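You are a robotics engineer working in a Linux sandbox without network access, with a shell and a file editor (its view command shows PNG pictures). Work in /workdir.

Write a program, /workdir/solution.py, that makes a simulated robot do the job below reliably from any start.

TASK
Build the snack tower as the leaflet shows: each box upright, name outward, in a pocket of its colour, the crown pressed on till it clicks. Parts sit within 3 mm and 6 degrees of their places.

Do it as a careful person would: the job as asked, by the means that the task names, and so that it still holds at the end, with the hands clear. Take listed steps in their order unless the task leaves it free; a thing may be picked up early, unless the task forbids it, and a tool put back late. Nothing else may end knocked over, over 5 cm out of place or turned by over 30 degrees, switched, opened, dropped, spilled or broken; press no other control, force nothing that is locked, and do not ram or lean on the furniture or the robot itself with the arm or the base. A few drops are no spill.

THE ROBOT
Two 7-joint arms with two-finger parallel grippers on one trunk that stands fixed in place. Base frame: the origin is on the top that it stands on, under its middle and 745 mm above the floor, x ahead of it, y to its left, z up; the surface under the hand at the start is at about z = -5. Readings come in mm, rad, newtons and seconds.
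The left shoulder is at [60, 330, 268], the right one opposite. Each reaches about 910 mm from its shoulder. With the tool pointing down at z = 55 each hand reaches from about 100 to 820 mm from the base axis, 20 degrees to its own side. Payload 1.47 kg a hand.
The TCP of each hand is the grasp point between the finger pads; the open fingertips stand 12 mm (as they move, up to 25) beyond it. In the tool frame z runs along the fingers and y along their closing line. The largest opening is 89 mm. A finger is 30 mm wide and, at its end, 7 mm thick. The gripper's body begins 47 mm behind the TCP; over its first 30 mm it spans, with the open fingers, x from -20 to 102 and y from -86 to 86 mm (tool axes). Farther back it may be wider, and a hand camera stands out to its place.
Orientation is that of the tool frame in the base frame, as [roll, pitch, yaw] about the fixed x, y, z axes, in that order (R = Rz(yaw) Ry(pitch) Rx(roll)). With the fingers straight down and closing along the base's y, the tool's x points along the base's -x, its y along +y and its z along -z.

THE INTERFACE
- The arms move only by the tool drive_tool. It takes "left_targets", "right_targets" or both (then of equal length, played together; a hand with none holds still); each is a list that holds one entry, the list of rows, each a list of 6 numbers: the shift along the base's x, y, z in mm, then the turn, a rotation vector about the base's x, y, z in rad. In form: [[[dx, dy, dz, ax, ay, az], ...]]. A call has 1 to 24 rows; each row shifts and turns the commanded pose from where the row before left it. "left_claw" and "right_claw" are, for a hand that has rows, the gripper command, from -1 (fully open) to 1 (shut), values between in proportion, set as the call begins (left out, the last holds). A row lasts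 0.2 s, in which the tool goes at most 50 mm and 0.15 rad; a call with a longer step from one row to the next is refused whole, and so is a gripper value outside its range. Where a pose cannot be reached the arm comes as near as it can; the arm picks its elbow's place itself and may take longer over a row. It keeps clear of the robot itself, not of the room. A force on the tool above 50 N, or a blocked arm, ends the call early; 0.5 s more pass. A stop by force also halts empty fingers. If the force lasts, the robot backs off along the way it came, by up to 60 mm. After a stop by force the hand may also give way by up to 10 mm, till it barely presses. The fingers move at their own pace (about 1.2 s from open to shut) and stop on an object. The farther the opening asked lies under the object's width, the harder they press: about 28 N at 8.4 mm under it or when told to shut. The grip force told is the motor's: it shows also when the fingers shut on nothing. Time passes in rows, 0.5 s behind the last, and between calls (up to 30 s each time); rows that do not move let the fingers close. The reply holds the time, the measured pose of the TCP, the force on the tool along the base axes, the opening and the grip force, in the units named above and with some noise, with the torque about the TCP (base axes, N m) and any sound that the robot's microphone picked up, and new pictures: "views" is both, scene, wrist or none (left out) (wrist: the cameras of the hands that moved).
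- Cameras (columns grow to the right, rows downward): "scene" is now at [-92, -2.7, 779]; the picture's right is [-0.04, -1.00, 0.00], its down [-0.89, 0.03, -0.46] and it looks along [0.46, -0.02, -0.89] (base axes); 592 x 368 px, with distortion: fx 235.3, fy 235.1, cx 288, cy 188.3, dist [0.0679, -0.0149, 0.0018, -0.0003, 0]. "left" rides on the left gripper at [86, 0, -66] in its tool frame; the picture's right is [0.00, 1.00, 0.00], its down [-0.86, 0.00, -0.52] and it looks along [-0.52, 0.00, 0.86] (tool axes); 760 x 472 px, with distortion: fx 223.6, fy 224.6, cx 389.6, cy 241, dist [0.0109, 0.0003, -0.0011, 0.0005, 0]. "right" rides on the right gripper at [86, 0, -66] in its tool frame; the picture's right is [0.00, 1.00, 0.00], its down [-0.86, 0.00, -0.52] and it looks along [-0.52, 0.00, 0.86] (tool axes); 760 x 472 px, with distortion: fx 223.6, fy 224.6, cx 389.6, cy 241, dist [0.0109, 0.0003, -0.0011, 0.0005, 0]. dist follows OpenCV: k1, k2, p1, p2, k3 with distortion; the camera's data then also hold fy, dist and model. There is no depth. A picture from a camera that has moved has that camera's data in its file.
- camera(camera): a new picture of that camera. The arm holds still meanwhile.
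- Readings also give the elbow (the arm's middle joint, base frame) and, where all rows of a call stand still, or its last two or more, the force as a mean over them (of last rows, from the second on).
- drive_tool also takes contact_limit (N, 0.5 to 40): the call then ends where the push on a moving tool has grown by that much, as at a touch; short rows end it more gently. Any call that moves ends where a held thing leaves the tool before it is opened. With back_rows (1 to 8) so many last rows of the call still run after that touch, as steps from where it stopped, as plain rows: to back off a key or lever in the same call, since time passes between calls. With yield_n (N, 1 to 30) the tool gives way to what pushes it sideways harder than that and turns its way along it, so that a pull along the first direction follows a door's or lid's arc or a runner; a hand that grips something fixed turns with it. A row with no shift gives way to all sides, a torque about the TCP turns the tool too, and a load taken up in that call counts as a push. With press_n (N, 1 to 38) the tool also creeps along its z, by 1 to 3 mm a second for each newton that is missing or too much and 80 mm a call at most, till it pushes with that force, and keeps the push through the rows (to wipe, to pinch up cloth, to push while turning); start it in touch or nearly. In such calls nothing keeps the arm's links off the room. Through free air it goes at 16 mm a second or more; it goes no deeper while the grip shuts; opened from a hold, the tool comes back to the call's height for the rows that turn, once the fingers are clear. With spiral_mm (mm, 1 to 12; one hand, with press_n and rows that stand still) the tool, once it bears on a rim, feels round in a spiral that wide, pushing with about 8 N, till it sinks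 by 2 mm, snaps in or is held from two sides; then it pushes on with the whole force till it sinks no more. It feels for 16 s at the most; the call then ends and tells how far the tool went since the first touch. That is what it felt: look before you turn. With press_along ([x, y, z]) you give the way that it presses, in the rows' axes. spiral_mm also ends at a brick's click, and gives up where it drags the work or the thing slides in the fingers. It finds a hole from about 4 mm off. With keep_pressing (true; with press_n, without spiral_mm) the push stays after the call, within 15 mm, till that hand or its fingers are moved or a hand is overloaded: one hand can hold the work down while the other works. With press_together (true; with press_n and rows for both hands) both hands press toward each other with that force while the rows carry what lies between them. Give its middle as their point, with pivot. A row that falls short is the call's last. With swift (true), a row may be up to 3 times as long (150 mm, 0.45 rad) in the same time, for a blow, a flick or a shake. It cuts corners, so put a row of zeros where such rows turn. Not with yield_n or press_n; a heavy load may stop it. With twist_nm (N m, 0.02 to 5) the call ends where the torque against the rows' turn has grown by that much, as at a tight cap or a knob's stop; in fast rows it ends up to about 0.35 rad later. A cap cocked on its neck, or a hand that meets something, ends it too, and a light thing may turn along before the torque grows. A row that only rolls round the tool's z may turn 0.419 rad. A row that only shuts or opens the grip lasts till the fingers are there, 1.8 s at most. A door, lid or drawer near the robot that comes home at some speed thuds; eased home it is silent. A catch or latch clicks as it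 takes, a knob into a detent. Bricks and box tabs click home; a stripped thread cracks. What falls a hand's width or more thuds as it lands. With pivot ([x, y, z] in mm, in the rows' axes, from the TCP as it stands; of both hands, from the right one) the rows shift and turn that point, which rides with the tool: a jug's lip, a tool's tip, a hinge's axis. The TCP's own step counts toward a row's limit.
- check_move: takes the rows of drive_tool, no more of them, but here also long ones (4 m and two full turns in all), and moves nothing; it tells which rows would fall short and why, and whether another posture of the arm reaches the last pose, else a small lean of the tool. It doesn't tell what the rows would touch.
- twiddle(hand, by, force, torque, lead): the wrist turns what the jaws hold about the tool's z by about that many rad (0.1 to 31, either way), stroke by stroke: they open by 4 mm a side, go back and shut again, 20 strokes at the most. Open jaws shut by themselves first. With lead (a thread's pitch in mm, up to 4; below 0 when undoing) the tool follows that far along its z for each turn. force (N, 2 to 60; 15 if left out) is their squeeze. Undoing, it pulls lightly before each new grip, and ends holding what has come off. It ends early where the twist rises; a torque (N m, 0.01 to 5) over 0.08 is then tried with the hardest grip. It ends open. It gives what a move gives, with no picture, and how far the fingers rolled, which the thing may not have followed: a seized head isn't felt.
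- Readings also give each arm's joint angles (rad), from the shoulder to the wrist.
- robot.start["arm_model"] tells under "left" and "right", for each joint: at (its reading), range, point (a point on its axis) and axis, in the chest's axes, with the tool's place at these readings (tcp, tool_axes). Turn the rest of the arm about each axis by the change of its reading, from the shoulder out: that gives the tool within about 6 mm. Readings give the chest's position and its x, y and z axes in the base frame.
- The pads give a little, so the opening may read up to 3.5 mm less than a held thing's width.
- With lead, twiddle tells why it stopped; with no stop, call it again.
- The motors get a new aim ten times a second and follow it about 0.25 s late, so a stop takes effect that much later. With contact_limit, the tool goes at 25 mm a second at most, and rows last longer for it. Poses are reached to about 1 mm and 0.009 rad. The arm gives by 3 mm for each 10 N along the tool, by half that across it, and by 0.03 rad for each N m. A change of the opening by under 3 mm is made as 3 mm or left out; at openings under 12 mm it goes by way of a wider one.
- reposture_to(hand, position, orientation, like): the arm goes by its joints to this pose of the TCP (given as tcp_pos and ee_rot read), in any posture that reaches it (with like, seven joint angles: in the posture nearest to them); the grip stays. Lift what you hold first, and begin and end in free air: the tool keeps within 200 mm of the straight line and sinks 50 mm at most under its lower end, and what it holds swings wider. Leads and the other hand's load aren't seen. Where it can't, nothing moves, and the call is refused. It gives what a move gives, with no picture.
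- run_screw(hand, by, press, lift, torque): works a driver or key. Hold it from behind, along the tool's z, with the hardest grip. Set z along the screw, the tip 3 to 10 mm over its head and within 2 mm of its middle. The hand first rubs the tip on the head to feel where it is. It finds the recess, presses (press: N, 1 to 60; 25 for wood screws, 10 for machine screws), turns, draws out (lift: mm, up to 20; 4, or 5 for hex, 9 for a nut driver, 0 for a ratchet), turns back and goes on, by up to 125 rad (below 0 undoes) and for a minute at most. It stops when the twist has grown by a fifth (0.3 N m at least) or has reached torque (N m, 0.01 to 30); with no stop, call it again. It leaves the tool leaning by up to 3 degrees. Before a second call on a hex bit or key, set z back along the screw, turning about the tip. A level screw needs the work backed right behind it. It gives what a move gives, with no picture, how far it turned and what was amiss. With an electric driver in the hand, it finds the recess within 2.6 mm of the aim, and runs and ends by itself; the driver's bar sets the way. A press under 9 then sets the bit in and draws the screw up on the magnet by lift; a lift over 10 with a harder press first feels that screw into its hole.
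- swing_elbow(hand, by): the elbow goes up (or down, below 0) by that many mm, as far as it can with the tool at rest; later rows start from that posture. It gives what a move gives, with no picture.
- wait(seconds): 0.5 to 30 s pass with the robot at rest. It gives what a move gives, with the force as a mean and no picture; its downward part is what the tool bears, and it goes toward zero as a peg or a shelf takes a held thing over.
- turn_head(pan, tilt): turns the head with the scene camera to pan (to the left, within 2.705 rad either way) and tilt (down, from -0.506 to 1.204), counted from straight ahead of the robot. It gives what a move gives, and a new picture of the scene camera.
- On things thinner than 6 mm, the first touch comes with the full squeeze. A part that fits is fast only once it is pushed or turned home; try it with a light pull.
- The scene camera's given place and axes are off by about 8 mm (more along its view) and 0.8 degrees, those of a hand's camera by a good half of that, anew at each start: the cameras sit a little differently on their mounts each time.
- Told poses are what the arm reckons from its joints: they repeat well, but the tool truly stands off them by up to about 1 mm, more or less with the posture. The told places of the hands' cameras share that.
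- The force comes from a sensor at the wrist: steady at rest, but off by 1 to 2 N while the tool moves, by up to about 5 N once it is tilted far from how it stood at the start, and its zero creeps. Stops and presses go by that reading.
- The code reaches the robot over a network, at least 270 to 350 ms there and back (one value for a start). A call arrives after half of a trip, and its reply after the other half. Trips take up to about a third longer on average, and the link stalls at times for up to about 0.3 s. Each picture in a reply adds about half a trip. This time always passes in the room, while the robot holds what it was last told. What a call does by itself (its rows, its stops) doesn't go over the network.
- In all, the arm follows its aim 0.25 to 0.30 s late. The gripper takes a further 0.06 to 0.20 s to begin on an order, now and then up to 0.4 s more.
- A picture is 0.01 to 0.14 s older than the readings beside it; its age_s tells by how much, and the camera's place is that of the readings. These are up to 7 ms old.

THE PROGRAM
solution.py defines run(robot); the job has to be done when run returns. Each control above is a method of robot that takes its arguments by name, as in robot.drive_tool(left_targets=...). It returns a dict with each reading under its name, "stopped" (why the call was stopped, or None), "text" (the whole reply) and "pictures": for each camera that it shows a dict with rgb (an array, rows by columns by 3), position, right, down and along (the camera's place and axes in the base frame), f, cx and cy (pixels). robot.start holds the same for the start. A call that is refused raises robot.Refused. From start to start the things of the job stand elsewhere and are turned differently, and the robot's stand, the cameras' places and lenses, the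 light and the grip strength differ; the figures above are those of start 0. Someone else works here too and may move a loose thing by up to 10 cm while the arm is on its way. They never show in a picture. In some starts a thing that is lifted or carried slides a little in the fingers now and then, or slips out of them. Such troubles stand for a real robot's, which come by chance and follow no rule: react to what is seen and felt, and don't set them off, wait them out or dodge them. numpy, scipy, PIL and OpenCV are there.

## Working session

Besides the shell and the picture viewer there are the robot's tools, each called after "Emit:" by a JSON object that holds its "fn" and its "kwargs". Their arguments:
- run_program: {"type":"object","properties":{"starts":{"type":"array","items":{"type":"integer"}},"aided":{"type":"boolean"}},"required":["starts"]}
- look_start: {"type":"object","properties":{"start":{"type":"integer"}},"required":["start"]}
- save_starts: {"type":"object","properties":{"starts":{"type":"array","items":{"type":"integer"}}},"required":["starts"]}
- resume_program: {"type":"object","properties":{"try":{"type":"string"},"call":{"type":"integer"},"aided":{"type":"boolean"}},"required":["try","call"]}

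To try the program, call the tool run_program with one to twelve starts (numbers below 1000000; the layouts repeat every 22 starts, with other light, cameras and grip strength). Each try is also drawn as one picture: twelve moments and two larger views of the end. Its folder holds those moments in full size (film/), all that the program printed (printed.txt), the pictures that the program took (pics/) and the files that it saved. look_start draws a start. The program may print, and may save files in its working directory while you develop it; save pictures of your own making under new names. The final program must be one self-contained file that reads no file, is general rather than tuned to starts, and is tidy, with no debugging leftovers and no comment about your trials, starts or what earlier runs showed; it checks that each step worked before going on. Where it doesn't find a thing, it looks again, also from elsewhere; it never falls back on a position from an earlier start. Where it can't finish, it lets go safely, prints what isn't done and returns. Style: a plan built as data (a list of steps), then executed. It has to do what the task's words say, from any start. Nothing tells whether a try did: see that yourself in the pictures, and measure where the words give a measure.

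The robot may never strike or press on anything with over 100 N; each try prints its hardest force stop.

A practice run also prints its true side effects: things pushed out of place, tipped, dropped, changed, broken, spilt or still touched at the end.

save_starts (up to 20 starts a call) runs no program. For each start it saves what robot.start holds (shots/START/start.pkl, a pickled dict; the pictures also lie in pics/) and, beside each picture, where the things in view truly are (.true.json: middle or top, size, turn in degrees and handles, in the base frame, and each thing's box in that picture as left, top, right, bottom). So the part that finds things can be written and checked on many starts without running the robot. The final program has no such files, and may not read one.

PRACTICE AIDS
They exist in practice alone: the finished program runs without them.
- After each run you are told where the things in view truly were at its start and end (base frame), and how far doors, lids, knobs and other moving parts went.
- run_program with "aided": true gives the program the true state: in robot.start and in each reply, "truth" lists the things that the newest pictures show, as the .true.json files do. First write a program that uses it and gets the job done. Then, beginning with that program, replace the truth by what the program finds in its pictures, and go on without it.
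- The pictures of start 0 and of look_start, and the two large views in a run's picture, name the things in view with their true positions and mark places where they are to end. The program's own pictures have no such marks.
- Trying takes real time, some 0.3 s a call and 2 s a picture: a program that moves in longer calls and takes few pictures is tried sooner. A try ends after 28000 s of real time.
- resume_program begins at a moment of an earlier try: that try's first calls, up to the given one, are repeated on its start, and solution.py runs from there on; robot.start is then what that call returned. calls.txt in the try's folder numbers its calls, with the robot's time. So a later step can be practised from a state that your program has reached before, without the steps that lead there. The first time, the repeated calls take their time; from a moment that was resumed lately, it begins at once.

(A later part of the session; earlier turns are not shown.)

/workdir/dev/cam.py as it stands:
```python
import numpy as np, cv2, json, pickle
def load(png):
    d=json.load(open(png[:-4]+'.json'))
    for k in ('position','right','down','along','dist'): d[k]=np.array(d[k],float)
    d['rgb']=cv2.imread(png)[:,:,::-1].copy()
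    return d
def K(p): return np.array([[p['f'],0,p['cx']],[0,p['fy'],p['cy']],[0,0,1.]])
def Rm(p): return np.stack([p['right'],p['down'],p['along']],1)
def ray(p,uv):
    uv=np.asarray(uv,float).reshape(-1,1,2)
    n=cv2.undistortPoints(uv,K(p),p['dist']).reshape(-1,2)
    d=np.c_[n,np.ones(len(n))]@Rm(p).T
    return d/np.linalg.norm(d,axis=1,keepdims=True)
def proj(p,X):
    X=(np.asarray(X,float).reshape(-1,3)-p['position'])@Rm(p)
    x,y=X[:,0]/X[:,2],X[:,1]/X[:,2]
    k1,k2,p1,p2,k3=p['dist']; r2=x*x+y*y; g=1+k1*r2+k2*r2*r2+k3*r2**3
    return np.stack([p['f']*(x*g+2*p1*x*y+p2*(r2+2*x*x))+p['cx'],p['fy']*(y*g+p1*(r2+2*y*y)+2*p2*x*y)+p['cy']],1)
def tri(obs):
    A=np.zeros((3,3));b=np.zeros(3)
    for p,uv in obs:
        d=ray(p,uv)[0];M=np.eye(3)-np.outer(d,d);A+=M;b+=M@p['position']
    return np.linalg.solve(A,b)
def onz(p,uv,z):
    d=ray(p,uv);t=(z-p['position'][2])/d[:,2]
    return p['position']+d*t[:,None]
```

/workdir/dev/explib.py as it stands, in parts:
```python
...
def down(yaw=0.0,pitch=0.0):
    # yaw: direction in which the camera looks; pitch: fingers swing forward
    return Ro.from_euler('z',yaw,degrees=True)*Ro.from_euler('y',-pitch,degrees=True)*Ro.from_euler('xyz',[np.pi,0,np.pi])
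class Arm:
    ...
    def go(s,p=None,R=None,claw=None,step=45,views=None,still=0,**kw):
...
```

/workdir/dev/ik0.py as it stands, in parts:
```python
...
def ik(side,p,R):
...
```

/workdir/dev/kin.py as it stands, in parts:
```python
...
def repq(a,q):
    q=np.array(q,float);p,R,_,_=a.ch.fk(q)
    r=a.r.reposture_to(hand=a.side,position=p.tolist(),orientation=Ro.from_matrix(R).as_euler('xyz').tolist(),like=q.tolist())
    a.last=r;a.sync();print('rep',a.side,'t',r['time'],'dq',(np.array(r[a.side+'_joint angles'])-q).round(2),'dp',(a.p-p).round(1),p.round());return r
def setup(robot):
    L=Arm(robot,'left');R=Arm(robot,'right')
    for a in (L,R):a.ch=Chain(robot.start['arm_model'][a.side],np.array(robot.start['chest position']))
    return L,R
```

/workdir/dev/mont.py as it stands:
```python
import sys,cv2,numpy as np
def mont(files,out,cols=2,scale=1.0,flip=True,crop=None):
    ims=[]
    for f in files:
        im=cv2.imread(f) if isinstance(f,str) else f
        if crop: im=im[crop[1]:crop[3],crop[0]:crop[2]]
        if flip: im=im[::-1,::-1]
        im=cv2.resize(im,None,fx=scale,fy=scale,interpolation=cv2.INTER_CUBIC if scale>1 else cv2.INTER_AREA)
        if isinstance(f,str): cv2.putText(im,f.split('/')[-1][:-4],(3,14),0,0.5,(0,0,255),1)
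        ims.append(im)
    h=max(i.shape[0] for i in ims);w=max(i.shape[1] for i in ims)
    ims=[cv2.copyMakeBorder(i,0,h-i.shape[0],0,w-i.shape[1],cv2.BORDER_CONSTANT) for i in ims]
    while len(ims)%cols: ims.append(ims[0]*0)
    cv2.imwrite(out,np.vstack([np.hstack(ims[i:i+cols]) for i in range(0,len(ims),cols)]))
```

```bash
cd /workdir/dev && cat explib.py kin.py ex.py m2.py m3.py; tail -40 ../solution.py
```

```text
import numpy as np, pickle
from scipy.spatial.transform import Rotation as Ro
def down(yaw=0.0,pitch=0.0):
    # yaw: direction in which the camera looks; pitch: fingers swing forward
    return Ro.from_euler('z',yaw,degrees=True)*Ro.from_euler('y',-pitch,degrees=True)*Ro.from_euler('xyz',[np.pi,0,np.pi])
class Arm:
    def __init__(s,robot,side):
        s.r=robot;s.side=side;s.last=robot.start;s.sync()
    def sync(s):
        s.p=np.array(s.last[s.side+'_tcp_pos']);s.R=Ro.from_euler('xyz',s.last[s.side+'_ee_rot'])
    def go(s,p=None,R=None,claw=None,step=45,views=None,still=0,**kw):
        p=s.p if p is None else np.array(p,float);R=s.R if R is None else R
        d=p-s.p;w=(R*s.R.inv()).as_rotvec()
        n=max(1,int(np.ceil(max(np.linalg.norm(d)/step,np.linalg.norm(w)/0.14))))
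        rows=[list(np.r_[d/n,w/n])]*n+[[0]*6]*still
        while rows:
            a={s.side+'_targets':[[[float(v) for v in r] for r in rows[:24]]]};rows=rows[24:]
            if claw is not None:a[s.side+'_claw']=claw
            if views and not rows:a['views']=views
            s.last=s.r.drive_tool(**a,**kw)
            if s.last['stopped']:
                print('STOP',s.last['stopped']);s.sync();return s.last
        s.p,s.R=p,R
        e=np.array(s.last[s.side+'_tcp_pos'])-p
        print(s.side,'at',p.round(1),'err',e.round(1),'rot',np.degrees((Ro.from_euler('xyz',s.last[s.side+'_ee_rot'])*R.inv()).as_rotvec()).round(2),'t',s.last['time'],'F',s.last[s.side+'_ft_force'],'gap',s.last[s.side+'_finger_gap'],'q',s.last[s.side+'_joint angles'])
        if np.linalg.norm(e)>4:print(s.last['text']);s.sync()
        return s.last
    def camat(s,c,R,**kw):
        return s.go(np.array(c)-R.apply([86,0,-66]),R,**kw)
    def pic(s):
        return s.r.camera(camera=s.side)
class Chain:
    def __init__(s,m,chest):
        s.at=np.array(m['at']);s.lo,s.hi=np.array(m['range']).T
        s.pt=np.array(m['point'])+chest;s.ax=np.array(m['axis']);s.ax/=np.linalg.norm(s.ax,axis=1,keepdims=True)
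        s.tcp=np.array(m['tcp'])+chest;s.R=Ro.from_matrix(np.array(m['tool_axes']).T).as_matrix()
    def fk(s,q):
        Rs=Ro.from_rotvec(s.ax*(q-s.at)[:,None]).as_matrix();R=np.eye(3);t=np.zeros(3);P=[];A=[]
        for i in range(7):
            P.append(R@s.pt[i]+t);A.append(R@s.ax[i]);R=R@Rs[i];t=P[-1]-R@s.pt[i]
        return R@s.tcp+t,R@s.R,np.array(P),np.array(A)
    def ik(s,p,R,q):
        q=np.array(q,float)
        for i in range(100):
            a,B,P,A=s.fk(q);e=np.r_[(p-a)/300,Ro.from_matrix(R@B.T).as_rotvec()]
            if abs(e).max()<1e-4:return q
            J=np.c_[np.cross(A,a-P)/300,A].T
            d=J.T@np.linalg.solve(J@J.T+1e-3*np.eye(6),e);q=np.clip(q+d*min(1,.3/abs(d).max()),s.lo+.02,s.hi-.02)
        print('ik fail');return q
def rep(a,p,R,seed):
    q=a.ch.ik(np.array(p,float),R.as_matrix(),seed);return repq(a,q)
def repq(a,q):
    q=np.array(q,float);p,R,_,_=a.ch.fk(q)
    r=a.r.reposture_to(hand=a.side,position=p.tolist(),orientation=Ro.from_matrix(R).as_euler('xyz').tolist(),like=q.tolist())
    a.last=r;a.sync();print('rep',a.side,'t',r['time'],'dq',(np.array(r[a.side+'_joint angles'])-q).round(2),'dp',(a.p-p).round(1),p.round());return r
def setup(robot):
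    L=Arm(robot,'left');R=Arm(robot,'right')
    for a in (L,R):a.ch=Chain(robot.start['arm_model'][a.side],np.array(robot.start['chest position']))
    return L,R
import numpy as np, pickle
from scipy.spatial.transform import Rotation as Ro
def down(yaw=0.0,pitch=0.0):
    # yaw: direction in which the camera looks; pitch: fingers swing forward
    return Ro.from_euler('z',yaw,degrees=True)*Ro.from_euler('y',-pitch,degrees=True)*Ro.from_euler('xyz',[np.pi,0,np.pi])
class Arm:
    def __init__(s,robot,side):
        s.r=robot;s.side=side;s.last=robot.start;s.sync()
    def sync(s):
        s.p=np.array(s.last[s.side+'_tcp_pos']);s.R=Ro.from_euler('xyz',s.last[s.side+'_ee_rot'])
    def go(s,p=None,R=None,claw=None,step=45,views=None,still=0,**kw):
        p=s.p if p is None else np.array(p,float);R=s.R if R is None else R
        d=p-s.p;w=(R*s.R.inv()).as_rotvec()
        n=max(1,int(np.ceil(max(np.linalg.norm(d)/step,np.linalg.norm(w)/0.14))))
        rows=[list(np.r_[d/n,w/n])]*n+[[0]*6]*still
        while rows:
            a={s.side+'_targets':[[[float(v) for v in r] for r in rows[:24]]]};rows=rows[24:]
            if claw is not None:a[s.side+'_claw']=claw
            if views and not rows:a['views']=views
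            s.last=s.r.drive_tool(**a,**kw)
            if s.last['stopped']:
                print('STOP',s.last['stopped']);s.sync();return s.last
        s.p,s.R=p,R
        e=np.array(s.last[s.side+'_tcp_pos'])-p
        pass
        if np.linalg.norm(e)>4:print(s.last['text']);s.sync()
        return s.last
    def camat(s,c,R,**kw):
        return s.go(np.array(c)-R.apply([86,0,-66]),R,**kw)
    def pic(s):
        return s.r.camera(camera=s.side)
class Chain:
    def __init__(s,m,chest):
        s.at=np.array(m['at']);s.lo,s.hi=np.array(m['range']).T
        s.pt=np.array(m['point'])+chest;s.ax=np.array(m['axis']);s.ax/=np.linalg.norm(s.ax,axis=1,keepdims=True)
        s.tcp=np.array(m['tcp'])+chest;s.R=Ro.from_matrix(np.array(m['tool_axes']).T).as_matrix()
    def fk(s,q):
        Rs=Ro.from_rotvec(s.ax*(q-s.at)[:,None]).as_matrix();R=np.eye(3);t=np.zeros(3);P=[];A=[]
        for i in range(7):
            P.append(R@s.pt[i]+t);A.append(R@s.ax[i]);R=R@Rs[i];t=P[-1]-R@s.pt[i]
        return R@s.tcp+t,R@s.R,np.array(P),np.array(A)
    def ik(s,p,R,q):
        q=np.array(q,float)
        for i in range(100):
            a,B,P,A=s.fk(q);e=np.r_[(p-a)/300,Ro.from_matrix(R@B.T).as_rotvec()]
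            if abs(e).max()<1e-4:return q
            J=np.c_[np.cross(A,a-P)/300,A].T
            d=J.T@np.linalg.solve(J@J.T+1e-3*np.eye(6),e);q=np.clip(q+d*min(1,.3/abs(d).max()),s.lo+.02,s.hi-.02)
        print('ik fail');return q
def rep(a,p,R,seed):
    q=a.ch.ik(np.array(p,float),R.as_matrix(),seed);return repq(a,q)
def repq(a,q):
    q=np.array(q,float);p,R,_,_=a.ch.fk(q)
    r=a.r.reposture_to(hand=a.side,position=p.tolist(),orientation=Ro.from_matrix(R).as_euler('xyz').tolist(),like=q.tolist())
    a.last=r;a.sync();print('rep',a.side,'t',r['time'],'dq',(np.array(r[a.side+'_joint angles'])-q).round(2),'dp',(a.p-p).round(1),p.round());return r
def setup(robot):
    L=Arm(robot,'left');R=Arm(robot,'right')
    for a in (L,R):a.ch=Chain(robot.start['arm_model'][a.side],np.array(robot.start['chest position']))
    return L,R
cl=lambda g:1-g/44.5
def tell(tag,r,s='left'):print('##',tag,r['time'],r[s+'_tcp_pos'],r[s+'_ft_force'],r[s+'_finger_gap'],r[s+'_grasp_force'],[l[:200] for l in r['text'].split('\n') if not l.startswith(('left_','right_','chest','head','time','left joints','right joints'))],[k for k in r if 'ound' in k or 'ear' in k])
from meas import *
log=pickle.load(open('../runs/005_start0/log.pkl','rb'));V=[l['pic'] for l in log]
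xb,xt,c=pickle.load(open('c0.pkl','rb'))
ims=[]
def far(PT,x,v,s=1,th=0.2):
    P,T=PT;d=v['position'][:2]-np.round(x[:2],-1);d/=np.linalg.norm(d);n=np.c_[T[:,1],-T[:,0]]
    k=np.sort(np.argsort(s*n@d)[:int(len(P)*.35)]);return P[k],T[k]
def go(name,ids,model,x0,**k):
    print(name,end=' ');x,_=fit([V[i] for i in ids],model,x0,c,False,**k);v=corr(V[ids[0]],c);ims.append(draw(v,model(x,v)[0],S=400));return x
cm=lambda x,v: place(circ(x[3],0),[*x[:3],0])
xd=go('drumtop',[0,1,2],cm,[428,194,76,28])
go('drumpeg',[0,1,2],lambda x,v:place(rect(0,x[4],x[4],0),x),[xd[0],xd[1],87,77,6],ws=(3,2,1.5,1.5))
go('basepeg',[13,14,15,9],lambda x,v:place(rect(0,x[4],x[4],0),x),[*xb[:2],22,xb[3],6],ws=(3,2,1.5,1.5))
go('baseouter',[9,10,11,12],cm,[*xb[:3],89],ws=(4,2,1.5))
go('basefloor',[16,9,10,11,12],lambda x,v:far(cm(x,v),x,v),[*xb[:2],10,55.4],freex=[2],ws=(3,2,1.5))
go('tierouter',[19,20,21,18],cm,[*xt[:3],58],ws=(4,2,1.5))
go('posttop',[19,20,21,18],cm,[*xt[:2],62,12],ws=(4,2,1.5))
go('hoop out',[22,23,24],lambda x,v:far(cm(x,v),x,v),[342,-203.5,14,85],ws=(6,3,1.5))
go('hoop foot in',[22,23,24],lambda x,v:far(cm(x,v),x,v),[342,-203.5,-5,82],ws=(6,3,1.5))
xc=go('crown hole',[27,28,24,25],cm,[207,-281,27,3],ws=(6,4,2,1.5))
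go('crown top',[27,28,24,25],cm,[*xc[:2],24,12.5],ws=(2,1.5,1.5))
mont(ims,'/tmp/a.png',4,flip=False)
from meas import *
log=pickle.load(open('../runs/005_start0/log.pkl','rb'))
xb,xt,c=pickle.load(open('c0.pkl','rb'));V0=[l['pic'] for l in log];V=[corr(l['pic'],c) for l in log]
obs=[]
for i in (22,27,28):
    u,v=proj(V[i],[207,-283,32])[0].astype(int);g=cv2.GaussianBlur(V[i]['rgb'][:,:,0].astype(np.float32),(0,0),1.5)[v-10:v+11,u-10:u+11]
    k=np.unravel_index(g.argmin(),g.shape);obs.append((V[i],(u-10+k[1],v-10+k[0])))
h=tri(obs);print(h)
cm=lambda x,v: place(circ(x[3],0),[*x[:3],0])
xc,_=fit([V0[i] for i in (22,27,28)],cm,[*h,3],c,False,ws=(2,1.5,1.5))
fit([V0[i] for i in (22,27,28)],cm,[*xc[:3],13],c,False,ws=(3,1.5,1.5))
def grid(im,k,w,h,z0=0):
    im=im.copy()
    for z in range(0,int(h),10):
        y=int((h-z)*k);cv2.line(im,(0,y),(im.shape[1],y),(255,255,0),1);cv2.putText(im,str(z+z0),(0,y-2),0,.5,(0,0,255),1)
    for x in range(-int(w/2)//10*10,int(w/2)+1,10):
        u=int((x+w/2)*k);cv2.line(im,(u,0),(u,im.shape[0]),(255,255,0),1)
    return im
ims=[]
def side(i,o,w,h,k,ang=None,z0=0):
    d=np.array(o[:2])-V[i]['position'][:2];d/=np.linalg.norm(d)
    if ang is not None:d=np.array([np.cos(np.radians(ang)),np.sin(np.radians(ang))])
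    ims.append(grid(ortho(V[i],[*o[:2],-5+z0],[d[1],-d[0],0],[0,0,1],w,h,k),k,w,h,z0))
def back(i,x,y,r=80):
    u,v=proj(V0[i],[347,275,50])[0].astype(int);k=(2*r+1)/450
    return V[i],(u+r-((x+.5)*k-.5),v+r-((y+.5)*k-.5))
s=tri([back(3,177,276),back(4,210,320),back(5,262,312),back(6,274,262),back(7,246,230),back(8,223,252,100)]);print('sleeve',s)
print('sticktop',tri([back(3,172,172),back(4,211,209),back(5,270,200)]))
xk,_=fit(V0[3:9],lambda x,v:place(rect(0,x[4],x[4],0),x),[*s[:2],5,-22,22],c,False,ws=(6,5,3,1.5))
xs,_=fit(V0[3:9],lambda x,v:place(rect(0,x[4],x[4],0),x),[*s,xk[3],3.5],c,False,ws=(1.5,1.5,1))
side(8,xk,70,120,7,xk[3]);side(4,xk,70,120,7,xk[3]+180);side(3,xk,70,120,7,xk[3]+270);side(6,xk,70,120,7,xk[3]+90)
mont(ims,'/tmp/a.png',4,flip=False)
    i, j = (axis + 1) % 3, (axis + 2) % 3
    m = np.zeros(angle.shape + (3, 3))
    m[..., axis, axis] = 1
    m[..., i, i] = m[..., j, j] = np.cos(angle)
    m[..., j, i] = np.sin(angle)
    m[..., i, j] = -m[..., j, i]
    return m
UPPER, FORE, WRIST = np.array([52.5, 0, 293]), np.array([-77.5, 0, 342.5]), np.array([-76, 0, 246.8])
def ik(side,p,R):
    S=np.array([60,330 if side=='left' else -330,268.])
    q7=np.linspace(-2.9,2.9,333)
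    R6=R@turn(2,np.pi-q7);d=p-R6@WRIST-S
    a,b=np.linalg.norm(UPPER),np.linalg.norm(FORE)
    with np.errstate(invalid='ignore'):
        q4=np.arccos(((d*d).sum(1)-a*a-b*b)/(2*a*b))+np.arctan2(UPPER[0],UPPER[2])-np.arctan2(FORE[0],FORE[2])
        d4=turn(1,-q4)@UPPER+FORE;d6=np.einsum('nji,nj->ni',R6,d)
        q5=np.arcsin(-d6[:,1]/d4[:,0])
    q6=np.arctan2(d4[:,0]*np.cos(q5),d4[:,2])-np.arctan2(d6[:,0],d6[:,2]);q6=(q6+np.pi)%(2*np.pi)-np.pi
    R3=R6@turn(1,-q6)@turn(2,-q5)@turn(1,-q4)
    s=np.where(R3[:,2,0]>0,-1,1)
    q=np.c_[np.arctan2(s*R3[:,1,2],s*R3[:,0,2]),s*np.arccos(R3[:,2,2]),np.arctan2(s*R3[:,2,1],-s*R3[:,2,0]),q4,q5,q6,q7]
    c=q[:,2]**2+q[:,4]**2-(R3@UPPER)[:,2]/100
    q=q[np.nanargmin(c)]
    return q*([-1,1,-1,1,-1,1,-1] if side=='left' else 1)
def run(robot):
    L,R=setup(robot);log=[]
    def keep(r,sides,tag):
        for s in sides:log.append(dict(tag=tag,side=s,pic=r['pictures'][s],reply={k:v for k,v in r.items() if k not in('pictures','text')}))
    keep(robot.start,('left','right'),'start')
    plan=[((330,-130,140),(400,330,180)),((450,-330,180),(330,130,-140)),((270,-610,150),(430,40,-70)),((450,-480,20),(400,200,25))]
    for pr,pl in plan:
        order=[(L,pl),(R,pr)] if pr[1]>-200 else [(R,pr),(L,pl)]
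        rows={}
        for a,(x,y,w) in order:
            repq(a,ik(a.side,np.array([x,y,320.]),down(w).as_matrix()))
            rows[a.side+'_targets']=[[[*map(float,a.R.apply([0,20,0])),0,0,0]]*2+[[0]*6]]
        keep(robot.drive_tool(left_targets=[[[0]*6]],right_targets=[[[0]*6]],views='wrist'),('left','right'),'a')
        keep(robot.drive_tool(**rows,views='wrist'),('left','right'),'b')
    pickle.dump(log,open('log.pkl','wb'))
    print(' '*3000)
```

```bash
cd /workdir && ls runs/011_start0 runs/011_start0/pics && python3 -c "
import pickle
L=pickle.load(open('runs/011_start0/log.pkl','rb'))
print(len(L));print([(l['tag'],l['side']) for l in L]);print(L[3]['pic'].keys());print(L[3]['reply'].keys())
for t in L[0]['reply']['truth']: print(t)
print(L[3]['reply']['text'] if 'text' in L[3]['reply'] else '')
"
```

```text
runs/011_start0:
calls.txt
film
film.png
log.pkl
pics
printed.txt
solution.py

runs/011_start0/pics:
000_left.json
000_left.png
000_right.json
000_right.png
000_scene.json
000_scene.png
004_left.json
004_left.png
004_right.json
004_right.png
005_left.json
005_left.png
005_right.json
005_right.png
009_left.json
009_left.png
009_right.json
009_right.png
010_left.json
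010_left.png
010_right.json
010_right.png
014_left.json
014_left.png
014_right.json
014_right.png
016_left.json
016_left.png
016_right.json
016_right.png
021_left.json
021_left.png
021_right.json
021_right.png
022_left.json
022_left.png
022_right.json
022_right.png
18
[('start', 'left'), ('start', 'right'), ('a', 'left'), ('a', 'right'), ('b', 'left'), ('b', 'right'), ('a', 'left'), ('a', 'right'), ('b', 'left'), ('b', 'right'), ('a', 'left'), ('a', 'right'), ('b', 'left'), ('b', 'right'), ('a', 'left'), ('a', 'right'), ('b', 'left'), ('b', 'right')]
dict_keys(['position', 'right', 'down', 'along', 'f', 'cx', 'cy', 'fy', 'dist', 'model', 'age_s', 'rgb'])
dict_keys(['stopped', 'time', 'left_tcp_pos', 'left_ee_rot', 'left_ft_force', 'left_mean force', 'left_moment', 'left_finger_gap', 'left_grasp_force', 'left_joint angles', 'left_elbow', 'right_tcp_pos', 'right_ee_rot', 'right_ft_force', 'right_mean force', 'right_moment', 'right_finger_gap', 'right_grasp_force', 'right_joint angles', 'right_elbow', "left joints allow a turn about the tool's z of", "right joints allow a turn about the tool's z of", 'chest position', 'chest axes', 'head pan, tilt', 'truth'])
{'name': 'tower base', 'centre': [293.0, 7.0, 10.0], 'size': [190.0, 190.0, 30.0], 'yaw': -77.0, 'tilt': 0, 'foot_top_z': [-5.0, 26.0]}
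{'name': 'tower drum', 'centre': [428.0, 194.0, 43.0], 'size': [56.0, 56.0, 96.0], 'yaw': 77.0, 'tilt': 0, 'foot_top_z': [-5.0, 91.0]}
{'name': 'upper tier', 'centre': [506.0, -117.0, 36.0], 'size': [122.0, 122.0, 82.0], 'yaw': -77.0, 'tilt': 0, 'foot_top_z': [-5.0, 77.0]}
{'name': 'wafer snack box', 'centre': [213.0, 163.0, 33.0], 'size': [42.0, 18.0, 75.0], 'yaw': -170.0, 'tilt': 0, 'foot_top_z': [-5.0, 70.0]}
{'name': 'cracker snack box', 'centre': [269.0, 173.0, 33.0], 'size': [42.0, 18.0, 75.0], 'yaw': 111.0, 'tilt': 0, 'foot_top_z': [-5.0, 70.0]}
{'name': 'wafer snack box', 'centre': [126.0, 27.0, 33.0], 'size': [42.0, 18.0, 75.0], 'yaw': -55.0, 'tilt': 0, 'foot_top_z': [-5.0, 70.0]}
{'name': 'cracker snack box', 'centre': [169.0, 228.0, 33.0], 'size': [42.0, 18.0, 75.0], 'yaw': 25.0, 'tilt': 0, 'foot_top_z': [-5.0, 70.0]}
{'name': 'wafer snack box', 'centre': [179.0, 298.0, 33.0], 'size': [42.0, 18.0, 75.0], 'yaw': -112.0, 'tilt': 0, 'foot_top_z': [-5.0, 70.0]}
{'name': 'cracker snack box', 'centre': [369.0, 402.0, 33.0], 'size': [42.0, 18.0, 75.0], 'yaw': 99.0, 'tilt': 0, 'foot_top_z': [-5.0, 70.0]}
{'name': 'wafer snack box', 'centre': [459.0, 1.0, 33.0], 'size': [42.0, 18.0, 75.0], 'yaw': -64.0, 'tilt': 0, 'foot_top_z': [-5.0, 70.0]}
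{'name': 'cracker snack box', 'centre': [110.0, 81.0, 33.0], 'size': [42.0, 18.0, 75.0], 'yaw': 32.0, 'tilt': 0, 'foot_top_z': [-5.0, 70.0]}
{'name': 'coconut snack box', 'centre': [69.0, 198.0, 26.0], 'size': [42.0, 18.0, 62.0], 'yaw': -138.0, 'tilt': 0, 'foot_top_z': [-5.0, 57.0]}
{'name': 'coconut snack box', 'centre': [253.0, 347.0, 26.0], 'size': [42.0, 18.0, 62.0], 'yaw': -79.0, 'tilt': 0, 'foot_top_z': [-5.0, 57.0]}
{'name': 'coconut snack box', 'centre': [424.0, 342.0, 26.0], 'size': [42.0, 18.0, 62.0], 'yaw': -135.0, 'tilt': 0, 'foot_top_z': [-5.0, 57.0]}
{'name': 'coconut snack box', 'centre': [256.0, 233.0, 26.0], 'size': [42.0, 18.0, 62.0], 'yaw': 179.0, 'tilt': 0, 'foot_top_z': [-5.0, 57.0]}
{'name': 'large ribbon hoop', 'centre': [336.0, -205.0, 14.0], 'size': [170.0, 182.0, 38.0], 'yaw': -77.0, 'tilt': 0, 'foot_top_z': [-5.0, 33.0]}
```

```bash
cd /workdir/dev && python3 -c "
from mont import *
d='../runs/011_start0/pics/'
mont([d+f for f in ['004_left.png','004_right.png','009_left.png','009_right.png','014_left.png','014_right.png','021_left.png','021_right.png']],'/tmp/a.png',2,1.0)
"
```

```text
(no output)
```

View /tmp/a.png

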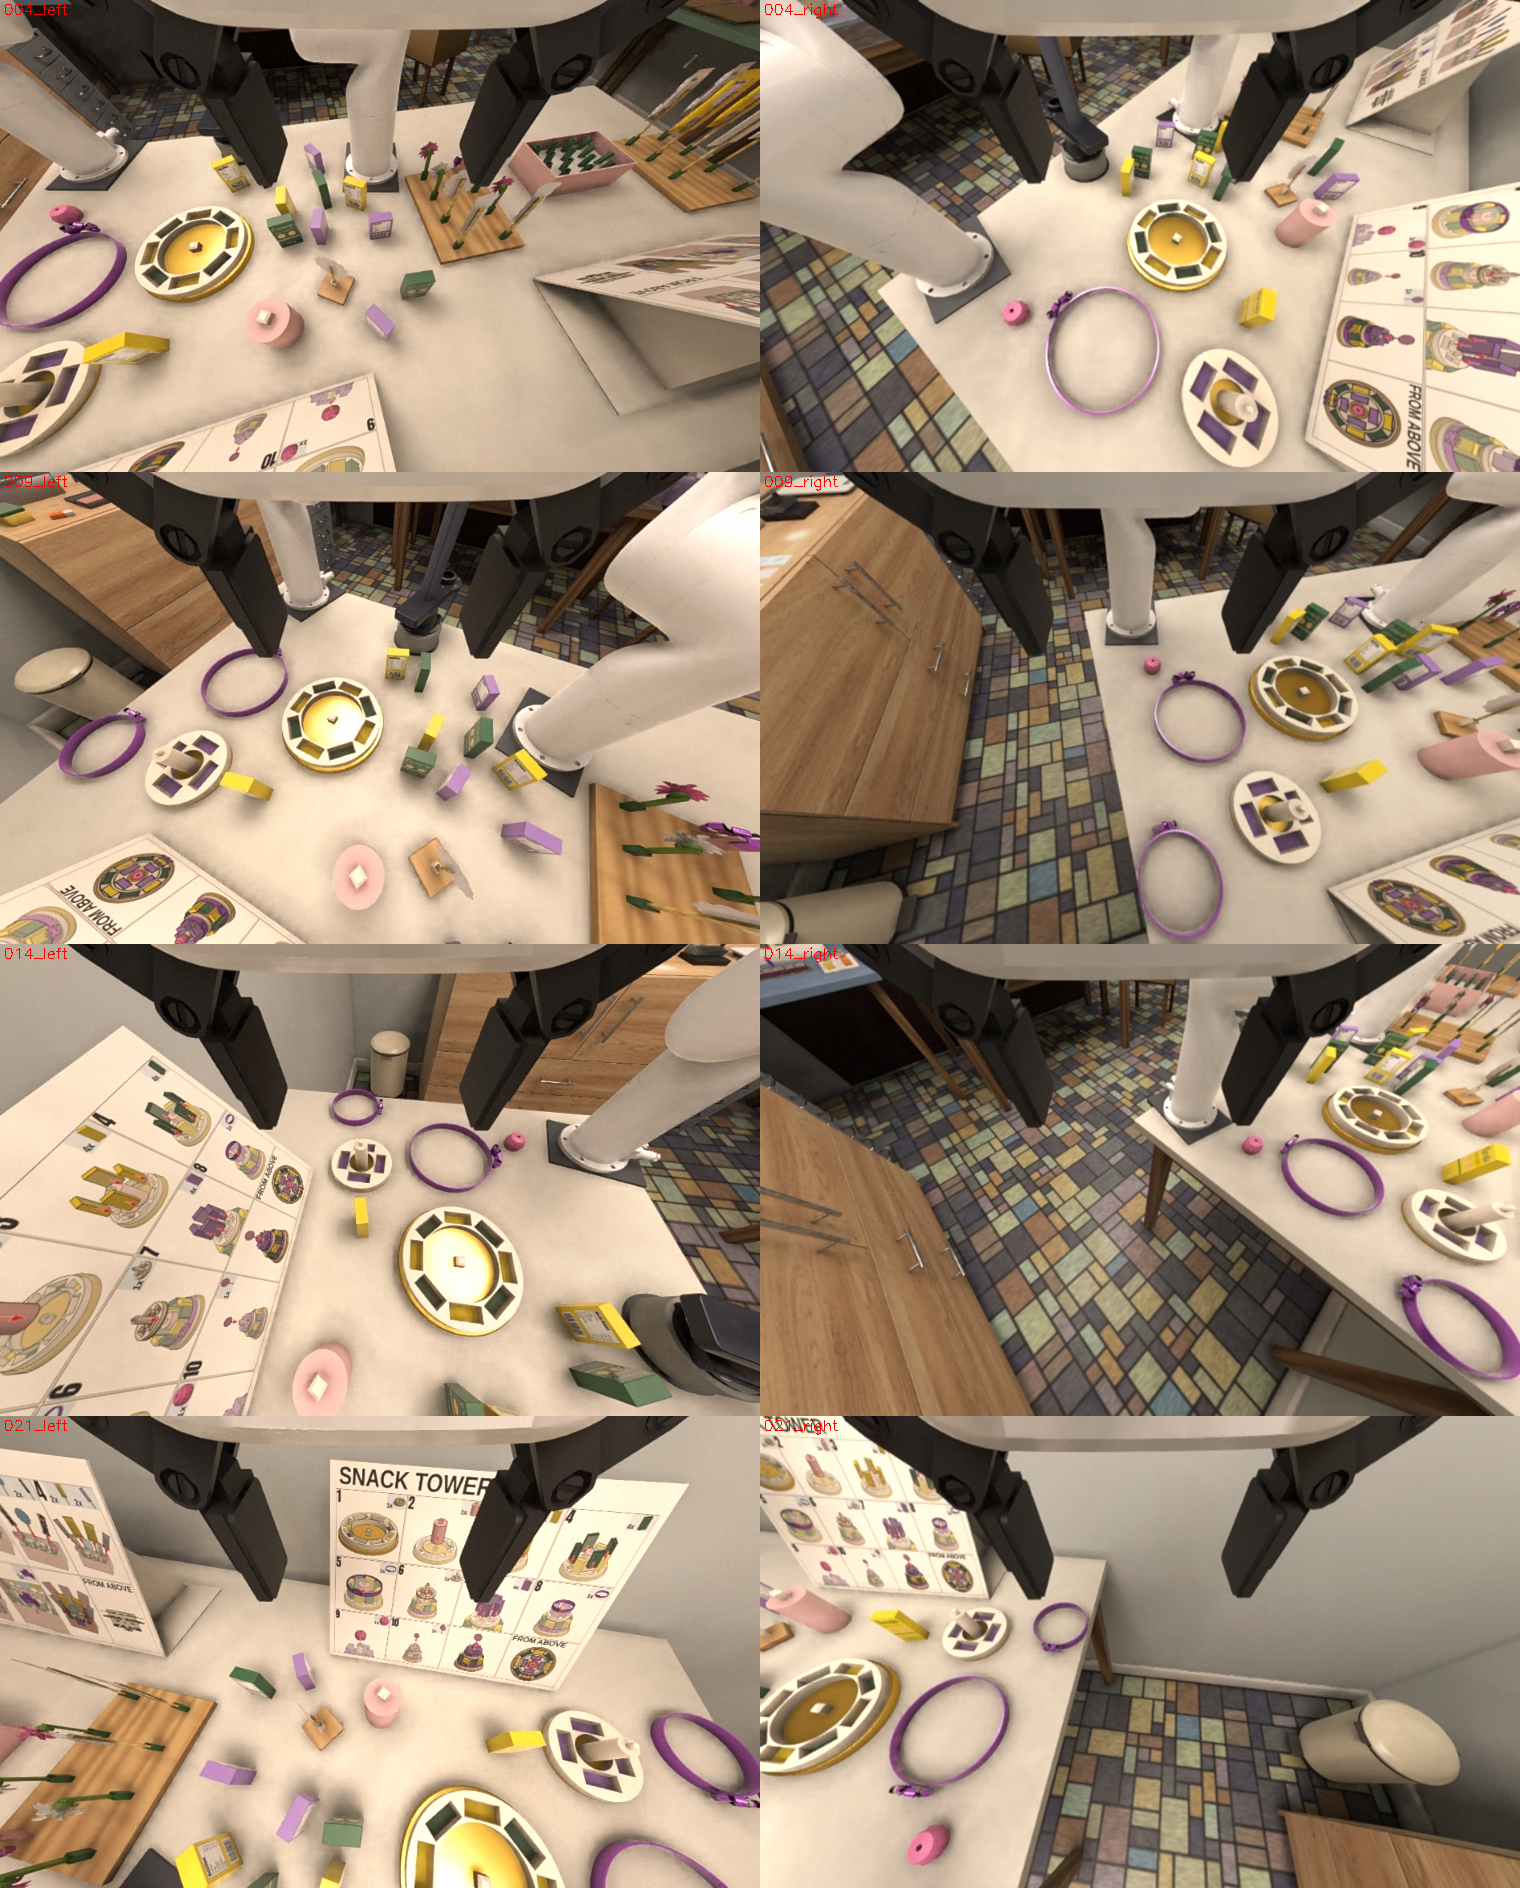

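View /workdir/runs/008_start0/film.png

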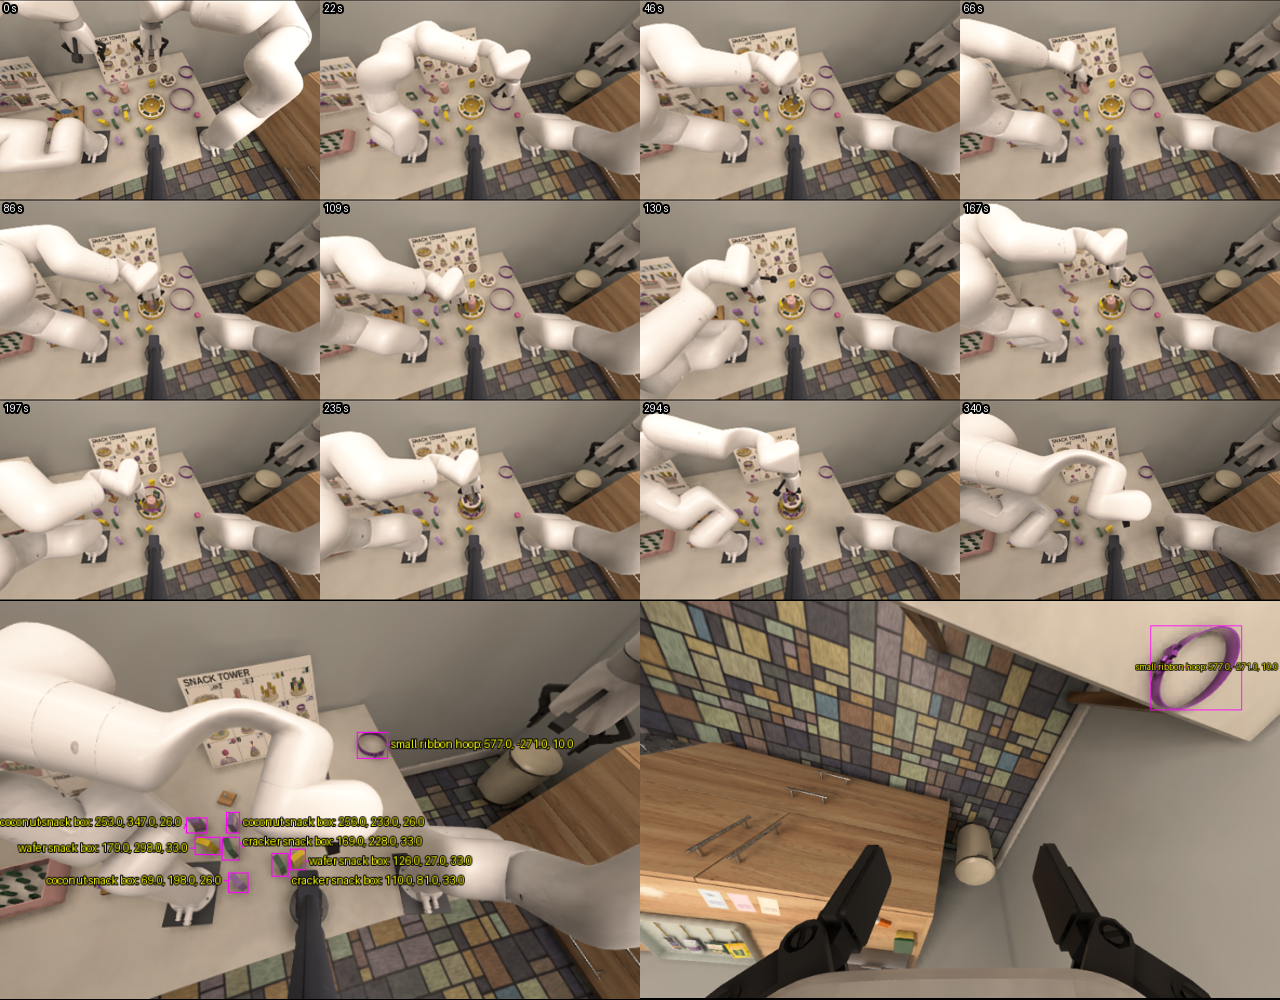

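```bash
cd /workdir/dev && mkdir -p surv && for i in $(seq 0 21); do d=$(ls -d ../runs/01[012]_start$i); ln -sf $(realpath $d)/log.pkl surv/$i.pkl; done; python3 -c "
from mont import *
import pickle
ims=[]
for i in range(1,21):
    L=pickle.load(open(f'surv/{i}.pkl','rb'))
    im=L[6]['pic']['rgb'][::-1,::-1,::-1].copy();cv2.putText(im,str(i),(330,60),0,2,(0,0,255),4);ims.append(im)
mont(ims,'/tmp/a.png',4,0.55,flip=False)
"; python3 -c "import matplotlib; print(matplotlib.__version__)"
```

```text
Traceback (most recent call last):
  File "<string>", line 1, in <module>
    import matplotlib; print(matplotlib.__version__)
    ^^^^^^^^^^^^^^^^^
ModuleNotFoundError: No module named 'matplotlib'
```

View /tmp/a.png

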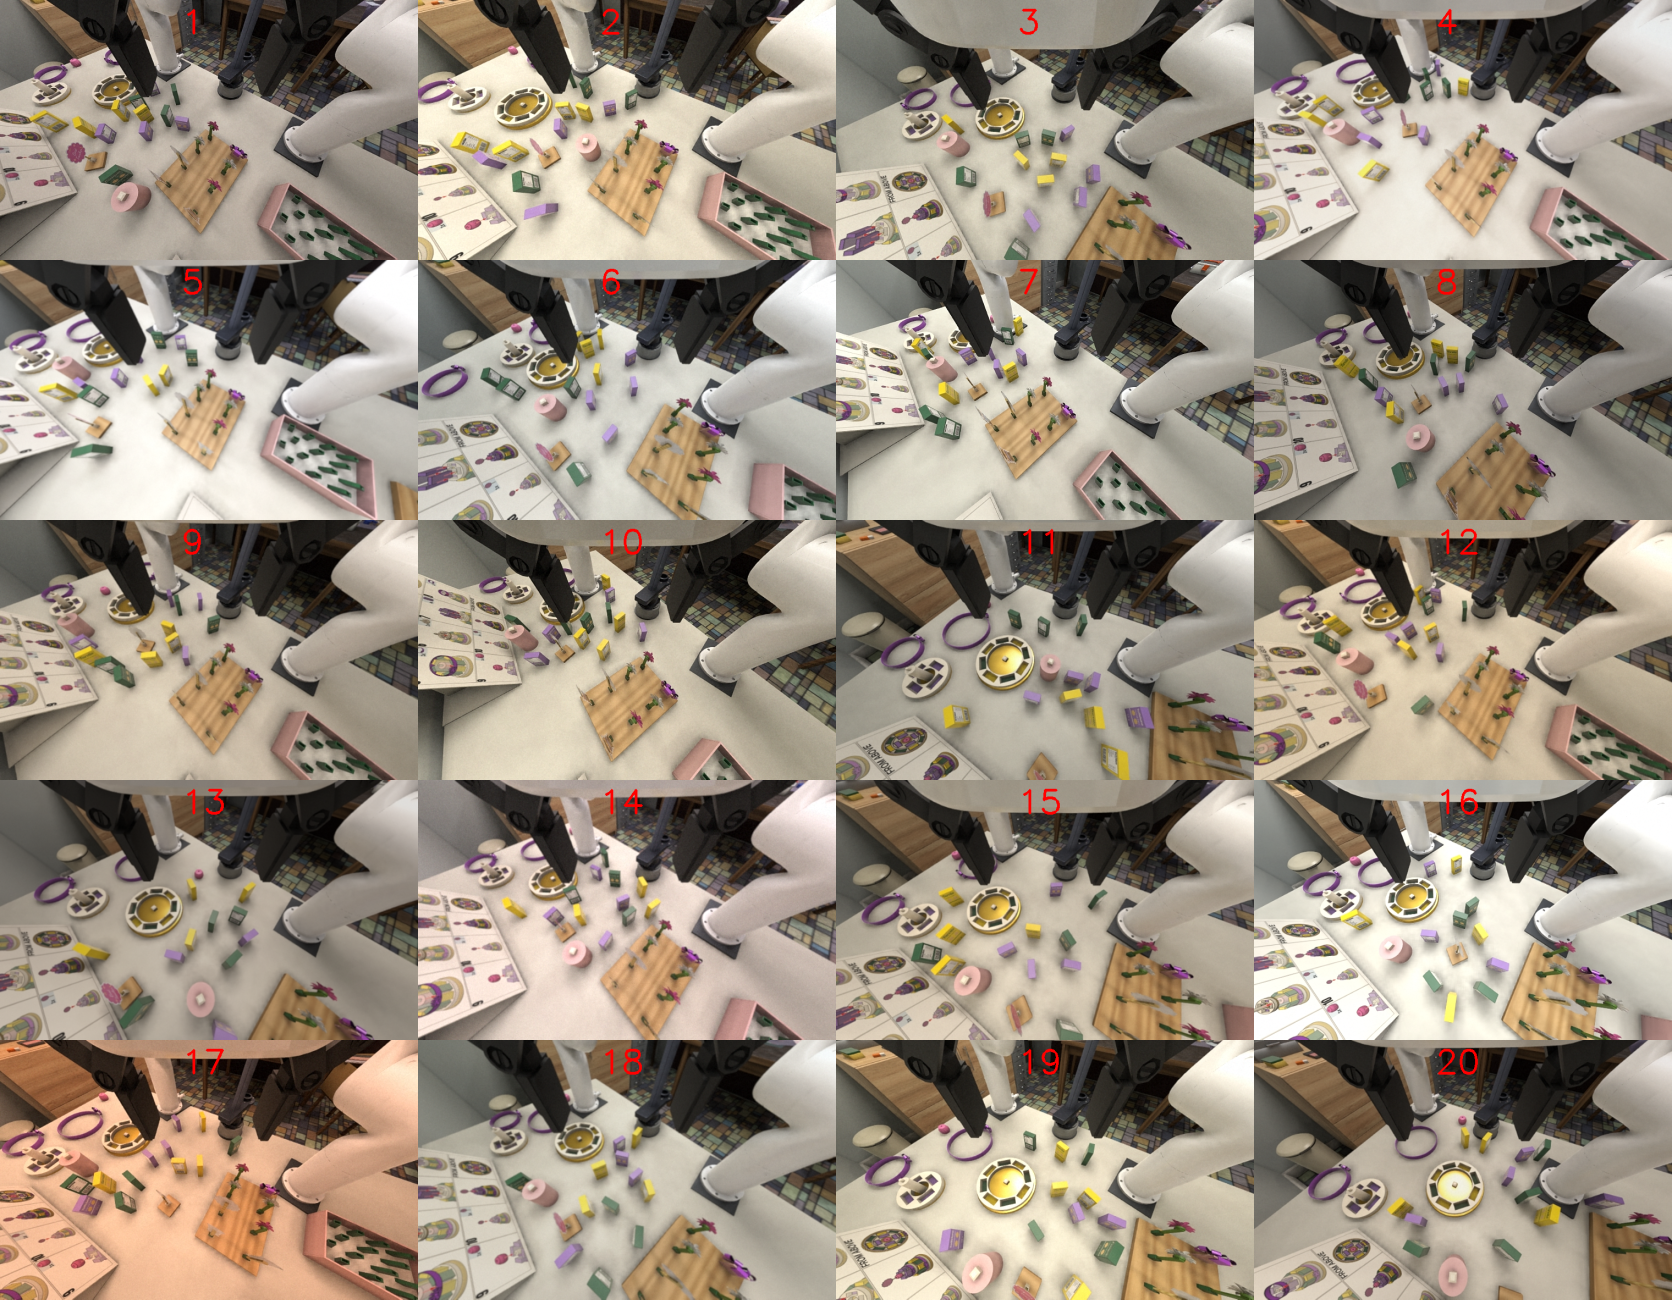

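```bash
cd /workdir/dev && python3 -c "
from meas import *
for i in range(22):
    L=pickle.load(open(f'surv/{i}.pkl','rb'))
    o=[]
    for l in L[:2]:
        s=l['side'];r=l['reply'];R=Ro.from_euler('xyz',r[s+'_ee_rot']).as_matrix();p=l['pic']
        a=R.T@p['along']
        o+=[(R.T@(np.array(p['position'])-r[s+'_tcp_pos'])).round(),np.degrees(np.arctan2(-a[0],a[2])).round(),round(p['f'])]
    print(i,*o,p['rgb'].shape[:2],r['truth'][0]['foot_top_z'][0],r['chest position'],r['chest axes'][0][1])
print(p['position'],p['along'],p['dist'])
"
cat explib.py kin.py ik0.py > ../solution.py; cat >> ../solution.py <<'E'
def run(robot):
    L,R=setup(robot);log=[]
    def to(a,p,Q):repq(a,ik(a.side,np.array(p,float),Q.as_matrix()))
    def shot(s,tag):
        r=robot.wait(seconds=.5);log.append(dict(tag=tag,side=s,pic=robot.camera(camera=s)['pictures'][s],reply={k:v for k,v in r.items() if k not in('pictures','text')}))
    to(R,[330,-170,200],down(180))
    to(L,[330,60,235],down(-90,40))
    for g in (89,45,25,0):
        R.go(claw=1-g/44.5,still=6);shot('left',f'side{g}')
    to(R,[330,-170,200],down(-90))
    for g in (0,25,45,89):
        R.go(claw=1-g/44.5,still=6);shot('left',f'back{g}')
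    to(R,[330,-170,200],down(90))
    for g in (89,45,25,0):
        R.go(claw=1-g/44.5,still=6);shot('left',f'front{g}')
    to(R,[330,-500,300],down(180))
    to(L,[230,0,170],down(180,35));shot('left','standfront')
    to(L,[230,0,400],down(180,50));shot('left','standfront2')
    to(L,[400,300,350],down(180,0))
    to(R,[-60,-130,200],down(60,0));shot('right','standside')
    to(R,[-130,-190,200],down(60,20));shot('right','standside2')
    pickle.dump(log,open('log.pkl','wb'))
    print(' '*3000)
E
```

```text
0 [ 87.   0. -66.] 31.0 224 [ 87.  -0. -66.] 31.0 224 (472, 760) -5.0 [0.0, -0.1, 268.0] 0.0003
1 [ 87.   0. -66.] 31.0 224 [ 87.   0. -66.] 31.0 224 (472, 760) -6.0 [-0.0, -0.0, 267.9] -0.0003
2 [ 87.   0. -66.] 31.0 224 [ 87.   0. -66.] 31.0 224 (472, 760) -5.0 [0.1, 0.1, 267.9] -0.0002
3 [ 89.   0. -64.] 31.0 224 [ 87.   0. -66.] 31.0 224 (472, 760) -10.0 [0.2, 0.0, 268.0] -0.0003
4 [ 87.   0. -66.] 31.0 224 [ 87.   0. -66.] 31.0 224 (472, 760) -5.0 [0.0, -0.0, 268.1] 0.0003
5 [ 87.   0. -66.] 31.0 224 [ 87.   0. -66.] 31.0 224 (472, 760) -8.0 [-0.1, 0.1, 268.0] 0.0005
6 [ 87.   1. -66.] 31.0 224 [ 87.   0. -66.] 31.0 224 (472, 760) -1.0 [0.0, -0.0, 268.0] 0.0
7 [ 87.   0. -66.] 31.0 224 [ 87.   0. -66.] 31.0 224 (472, 760) -7.0 [-0.1, 0.0, 267.9] 0.0
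8 [ 87.   1. -66.] 31.0 224 [ 87.  -0. -66.] 31.0 224 (472, 760) -1.0 [-0.0, -0.2, 268.0] -0.0003
9 [ 87.   0. -66.] 31.0 224 [ 87.   0. -66.] 31.0 224 (472, 760) -6.0 [0.3, -0.1, 268.0] -0.0002
10 [ 87.   0. -66.] 31.0 224 [ 87.   0. -66.] 31.0 224 (472, 760) -1.0 [-0.1, 0.0, 268.0] -0.0004
11 [ 87.   0. -66.] 31.0 224 [ 87.  -0. -66.] 31.0 224 (472, 760) -2.0 [0.0, 0.0, 268.0] 0.0001
12 [ 87.   0. -66.] 31.0 224 [ 87.   0. -66.] 31.0 224 (472, 760) -5.0 [0.0, -0.0, 267.9] 0.0
13 [ 87.   0. -66.] 31.0 224 [ 87.  -0. -66.] 31.0 224 (472, 760) 0.0 [0.1, 0.2, 268.0] 0.0
14 [ 87.   0. -66.] 31.0 224 [ 87.   0. -66.] 31.0 224 (472, 760) -8.0 [0.1, 0.0, 267.8] 0.0
15 [ 87.   0. -66.] 31.0 224 [ 87.   0. -66.] 31.0 224 (472, 760) -9.0 [-0.0, -0.0, 268.2] 0.0005
16 [ 87.   0. -66.] 31.0 224 [ 87.   0. -66.] 31.0 224 (472, 760) -4.0 [0.2, 0.2, 268.0] 0.0002
17 [ 87.   0. -66.] 31.0 224 [ 87.   0. -66.] 31.0 224 (472, 760) -6.0 [-0.1, 0.1, 267.9] 0.0
18 [ 87.   0. -66.] 31.0 224 [ 87.   0. -66.] 31.0 224 (472, 760) -3.0 [0.1, 0.1, 268.0] 0.0003
19 [ 87.   0. -66.] 31.0 224 [ 87.   0. -66.] 31.0 224 (472, 760) -3.0 [0.0, 0.0, 268.0] 0.0001
20 [ 87.   0. -66.] 31.0 224 [ 84.   0. -61.] 31.0 224 (472, 760) -7.0 [-0.0, -0.2, 268.1] 0.0002
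21 [ 87.   0. -66.] 31.0 224 [ 87.   0. -66.] 31.0 224 (472, 760) -3.0 [-0.0, -0.1, 268.1] 0.0002
[ 342.7 -170.8  356.5] [ 0.52 -0.   -0.86] [ 0.01  0.   -0.    0.    0.  ]
```

Emit:
{"fn": "run_program", "kwargs": {"starts": [0], "aided": true}}

```text
start 0: the program ran to its end; ended at 97 s after 54 calls; force stops 0; side effects: none; picture: runs/013_start0/film.png
truly, at the start (base frame, mm): tower base middle [293.0, 7.0, 10.0], turned -77.0 degrees; tower drum middle [428.0, 194.0, 43.0], turned 77.0 degrees; upper tier middle [506.0, -117.0, 36.0], turned -77.0 degrees; wafer snack box middle [213.0, 163.0, 33.0], turned -170.0 degrees; cracker snack box middle [269.0, 173.0, 33.0], turned 111.0 degrees; wafer snack box middle [126.0, 27.0, 33.0], turned -55.0 degrees; cracker snack box middle [169.0, 228.0, 33.0], turned 25.0 degrees; wafer snack box middle [179.0, 298.0, 33.0], turned -112.0 degrees; cracker snack box middle [369.0, 402.0, 33.0], turned 99.0 degrees; wafer snack box middle [459.0, 1.0, 33.0], turned -64.0 degrees; cracker snack box middle [110.0, 81.0, 33.0], turned 32.0 degrees; coconut snack box middle [69.0, 198.0, 26.0], turned -138.0 degrees; coconut snack box middle [253.0, 347.0, 26.0], turned -79.0 degrees; coconut snack box middle [424.0, 342.0, 26.0], turned -135.0 degrees; coconut snack box middle [256.0, 233.0, 26.0], turned 179.0 degrees; large ribbon hoop middle [336.0, -205.0, 14.0], turned -77.0 degrees
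truly, at the end (base frame, mm): tower base middle [293.0, 7.0, 10.0], turned -77.0 degrees; tower drum middle [428.0, 194.0, 43.0], turned 77.0 degrees; upper tier middle [506.0, -117.0, 36.0], turned -77.0 degrees; wafer snack box middle [213.0, 163.0, 33.0], turned -170.0 degrees; cracker snack box middle [269.0, 173.0, 33.0], turned 111.0 degrees; wafer snack box middle [126.0, 27.0, 33.0], turned -55.0 degrees; cracker snack box middle [169.0, 228.0, 33.0], turned 25.0 degrees; wafer snack box middle [179.0, 298.0, 33.0], turned -112.0 degrees; cracker snack box middle [369.0, 402.0, 33.0], turned 99.0 degrees; wafer snack box middle [459.0, 1.0, 33.0], turned -64.0 degrees; cracker snack box middle [110.0, 81.0, 33.0], turned 32.0 degrees; coconut snack box middle [69.0, 198.0, 26.0], turned -138.0 degrees; coconut snack box middle [253.0, 347.0, 26.0], turned -79.0 degrees; coconut snack box middle [424.0, 342.0, 26.0], turned -135.0 degrees; coconut snack box middle [256.0, 233.0, 26.0], turned 179.0 degrees; large ribbon hoop middle [336.0, -205.0, 14.0], turned -77.0 degrees
```

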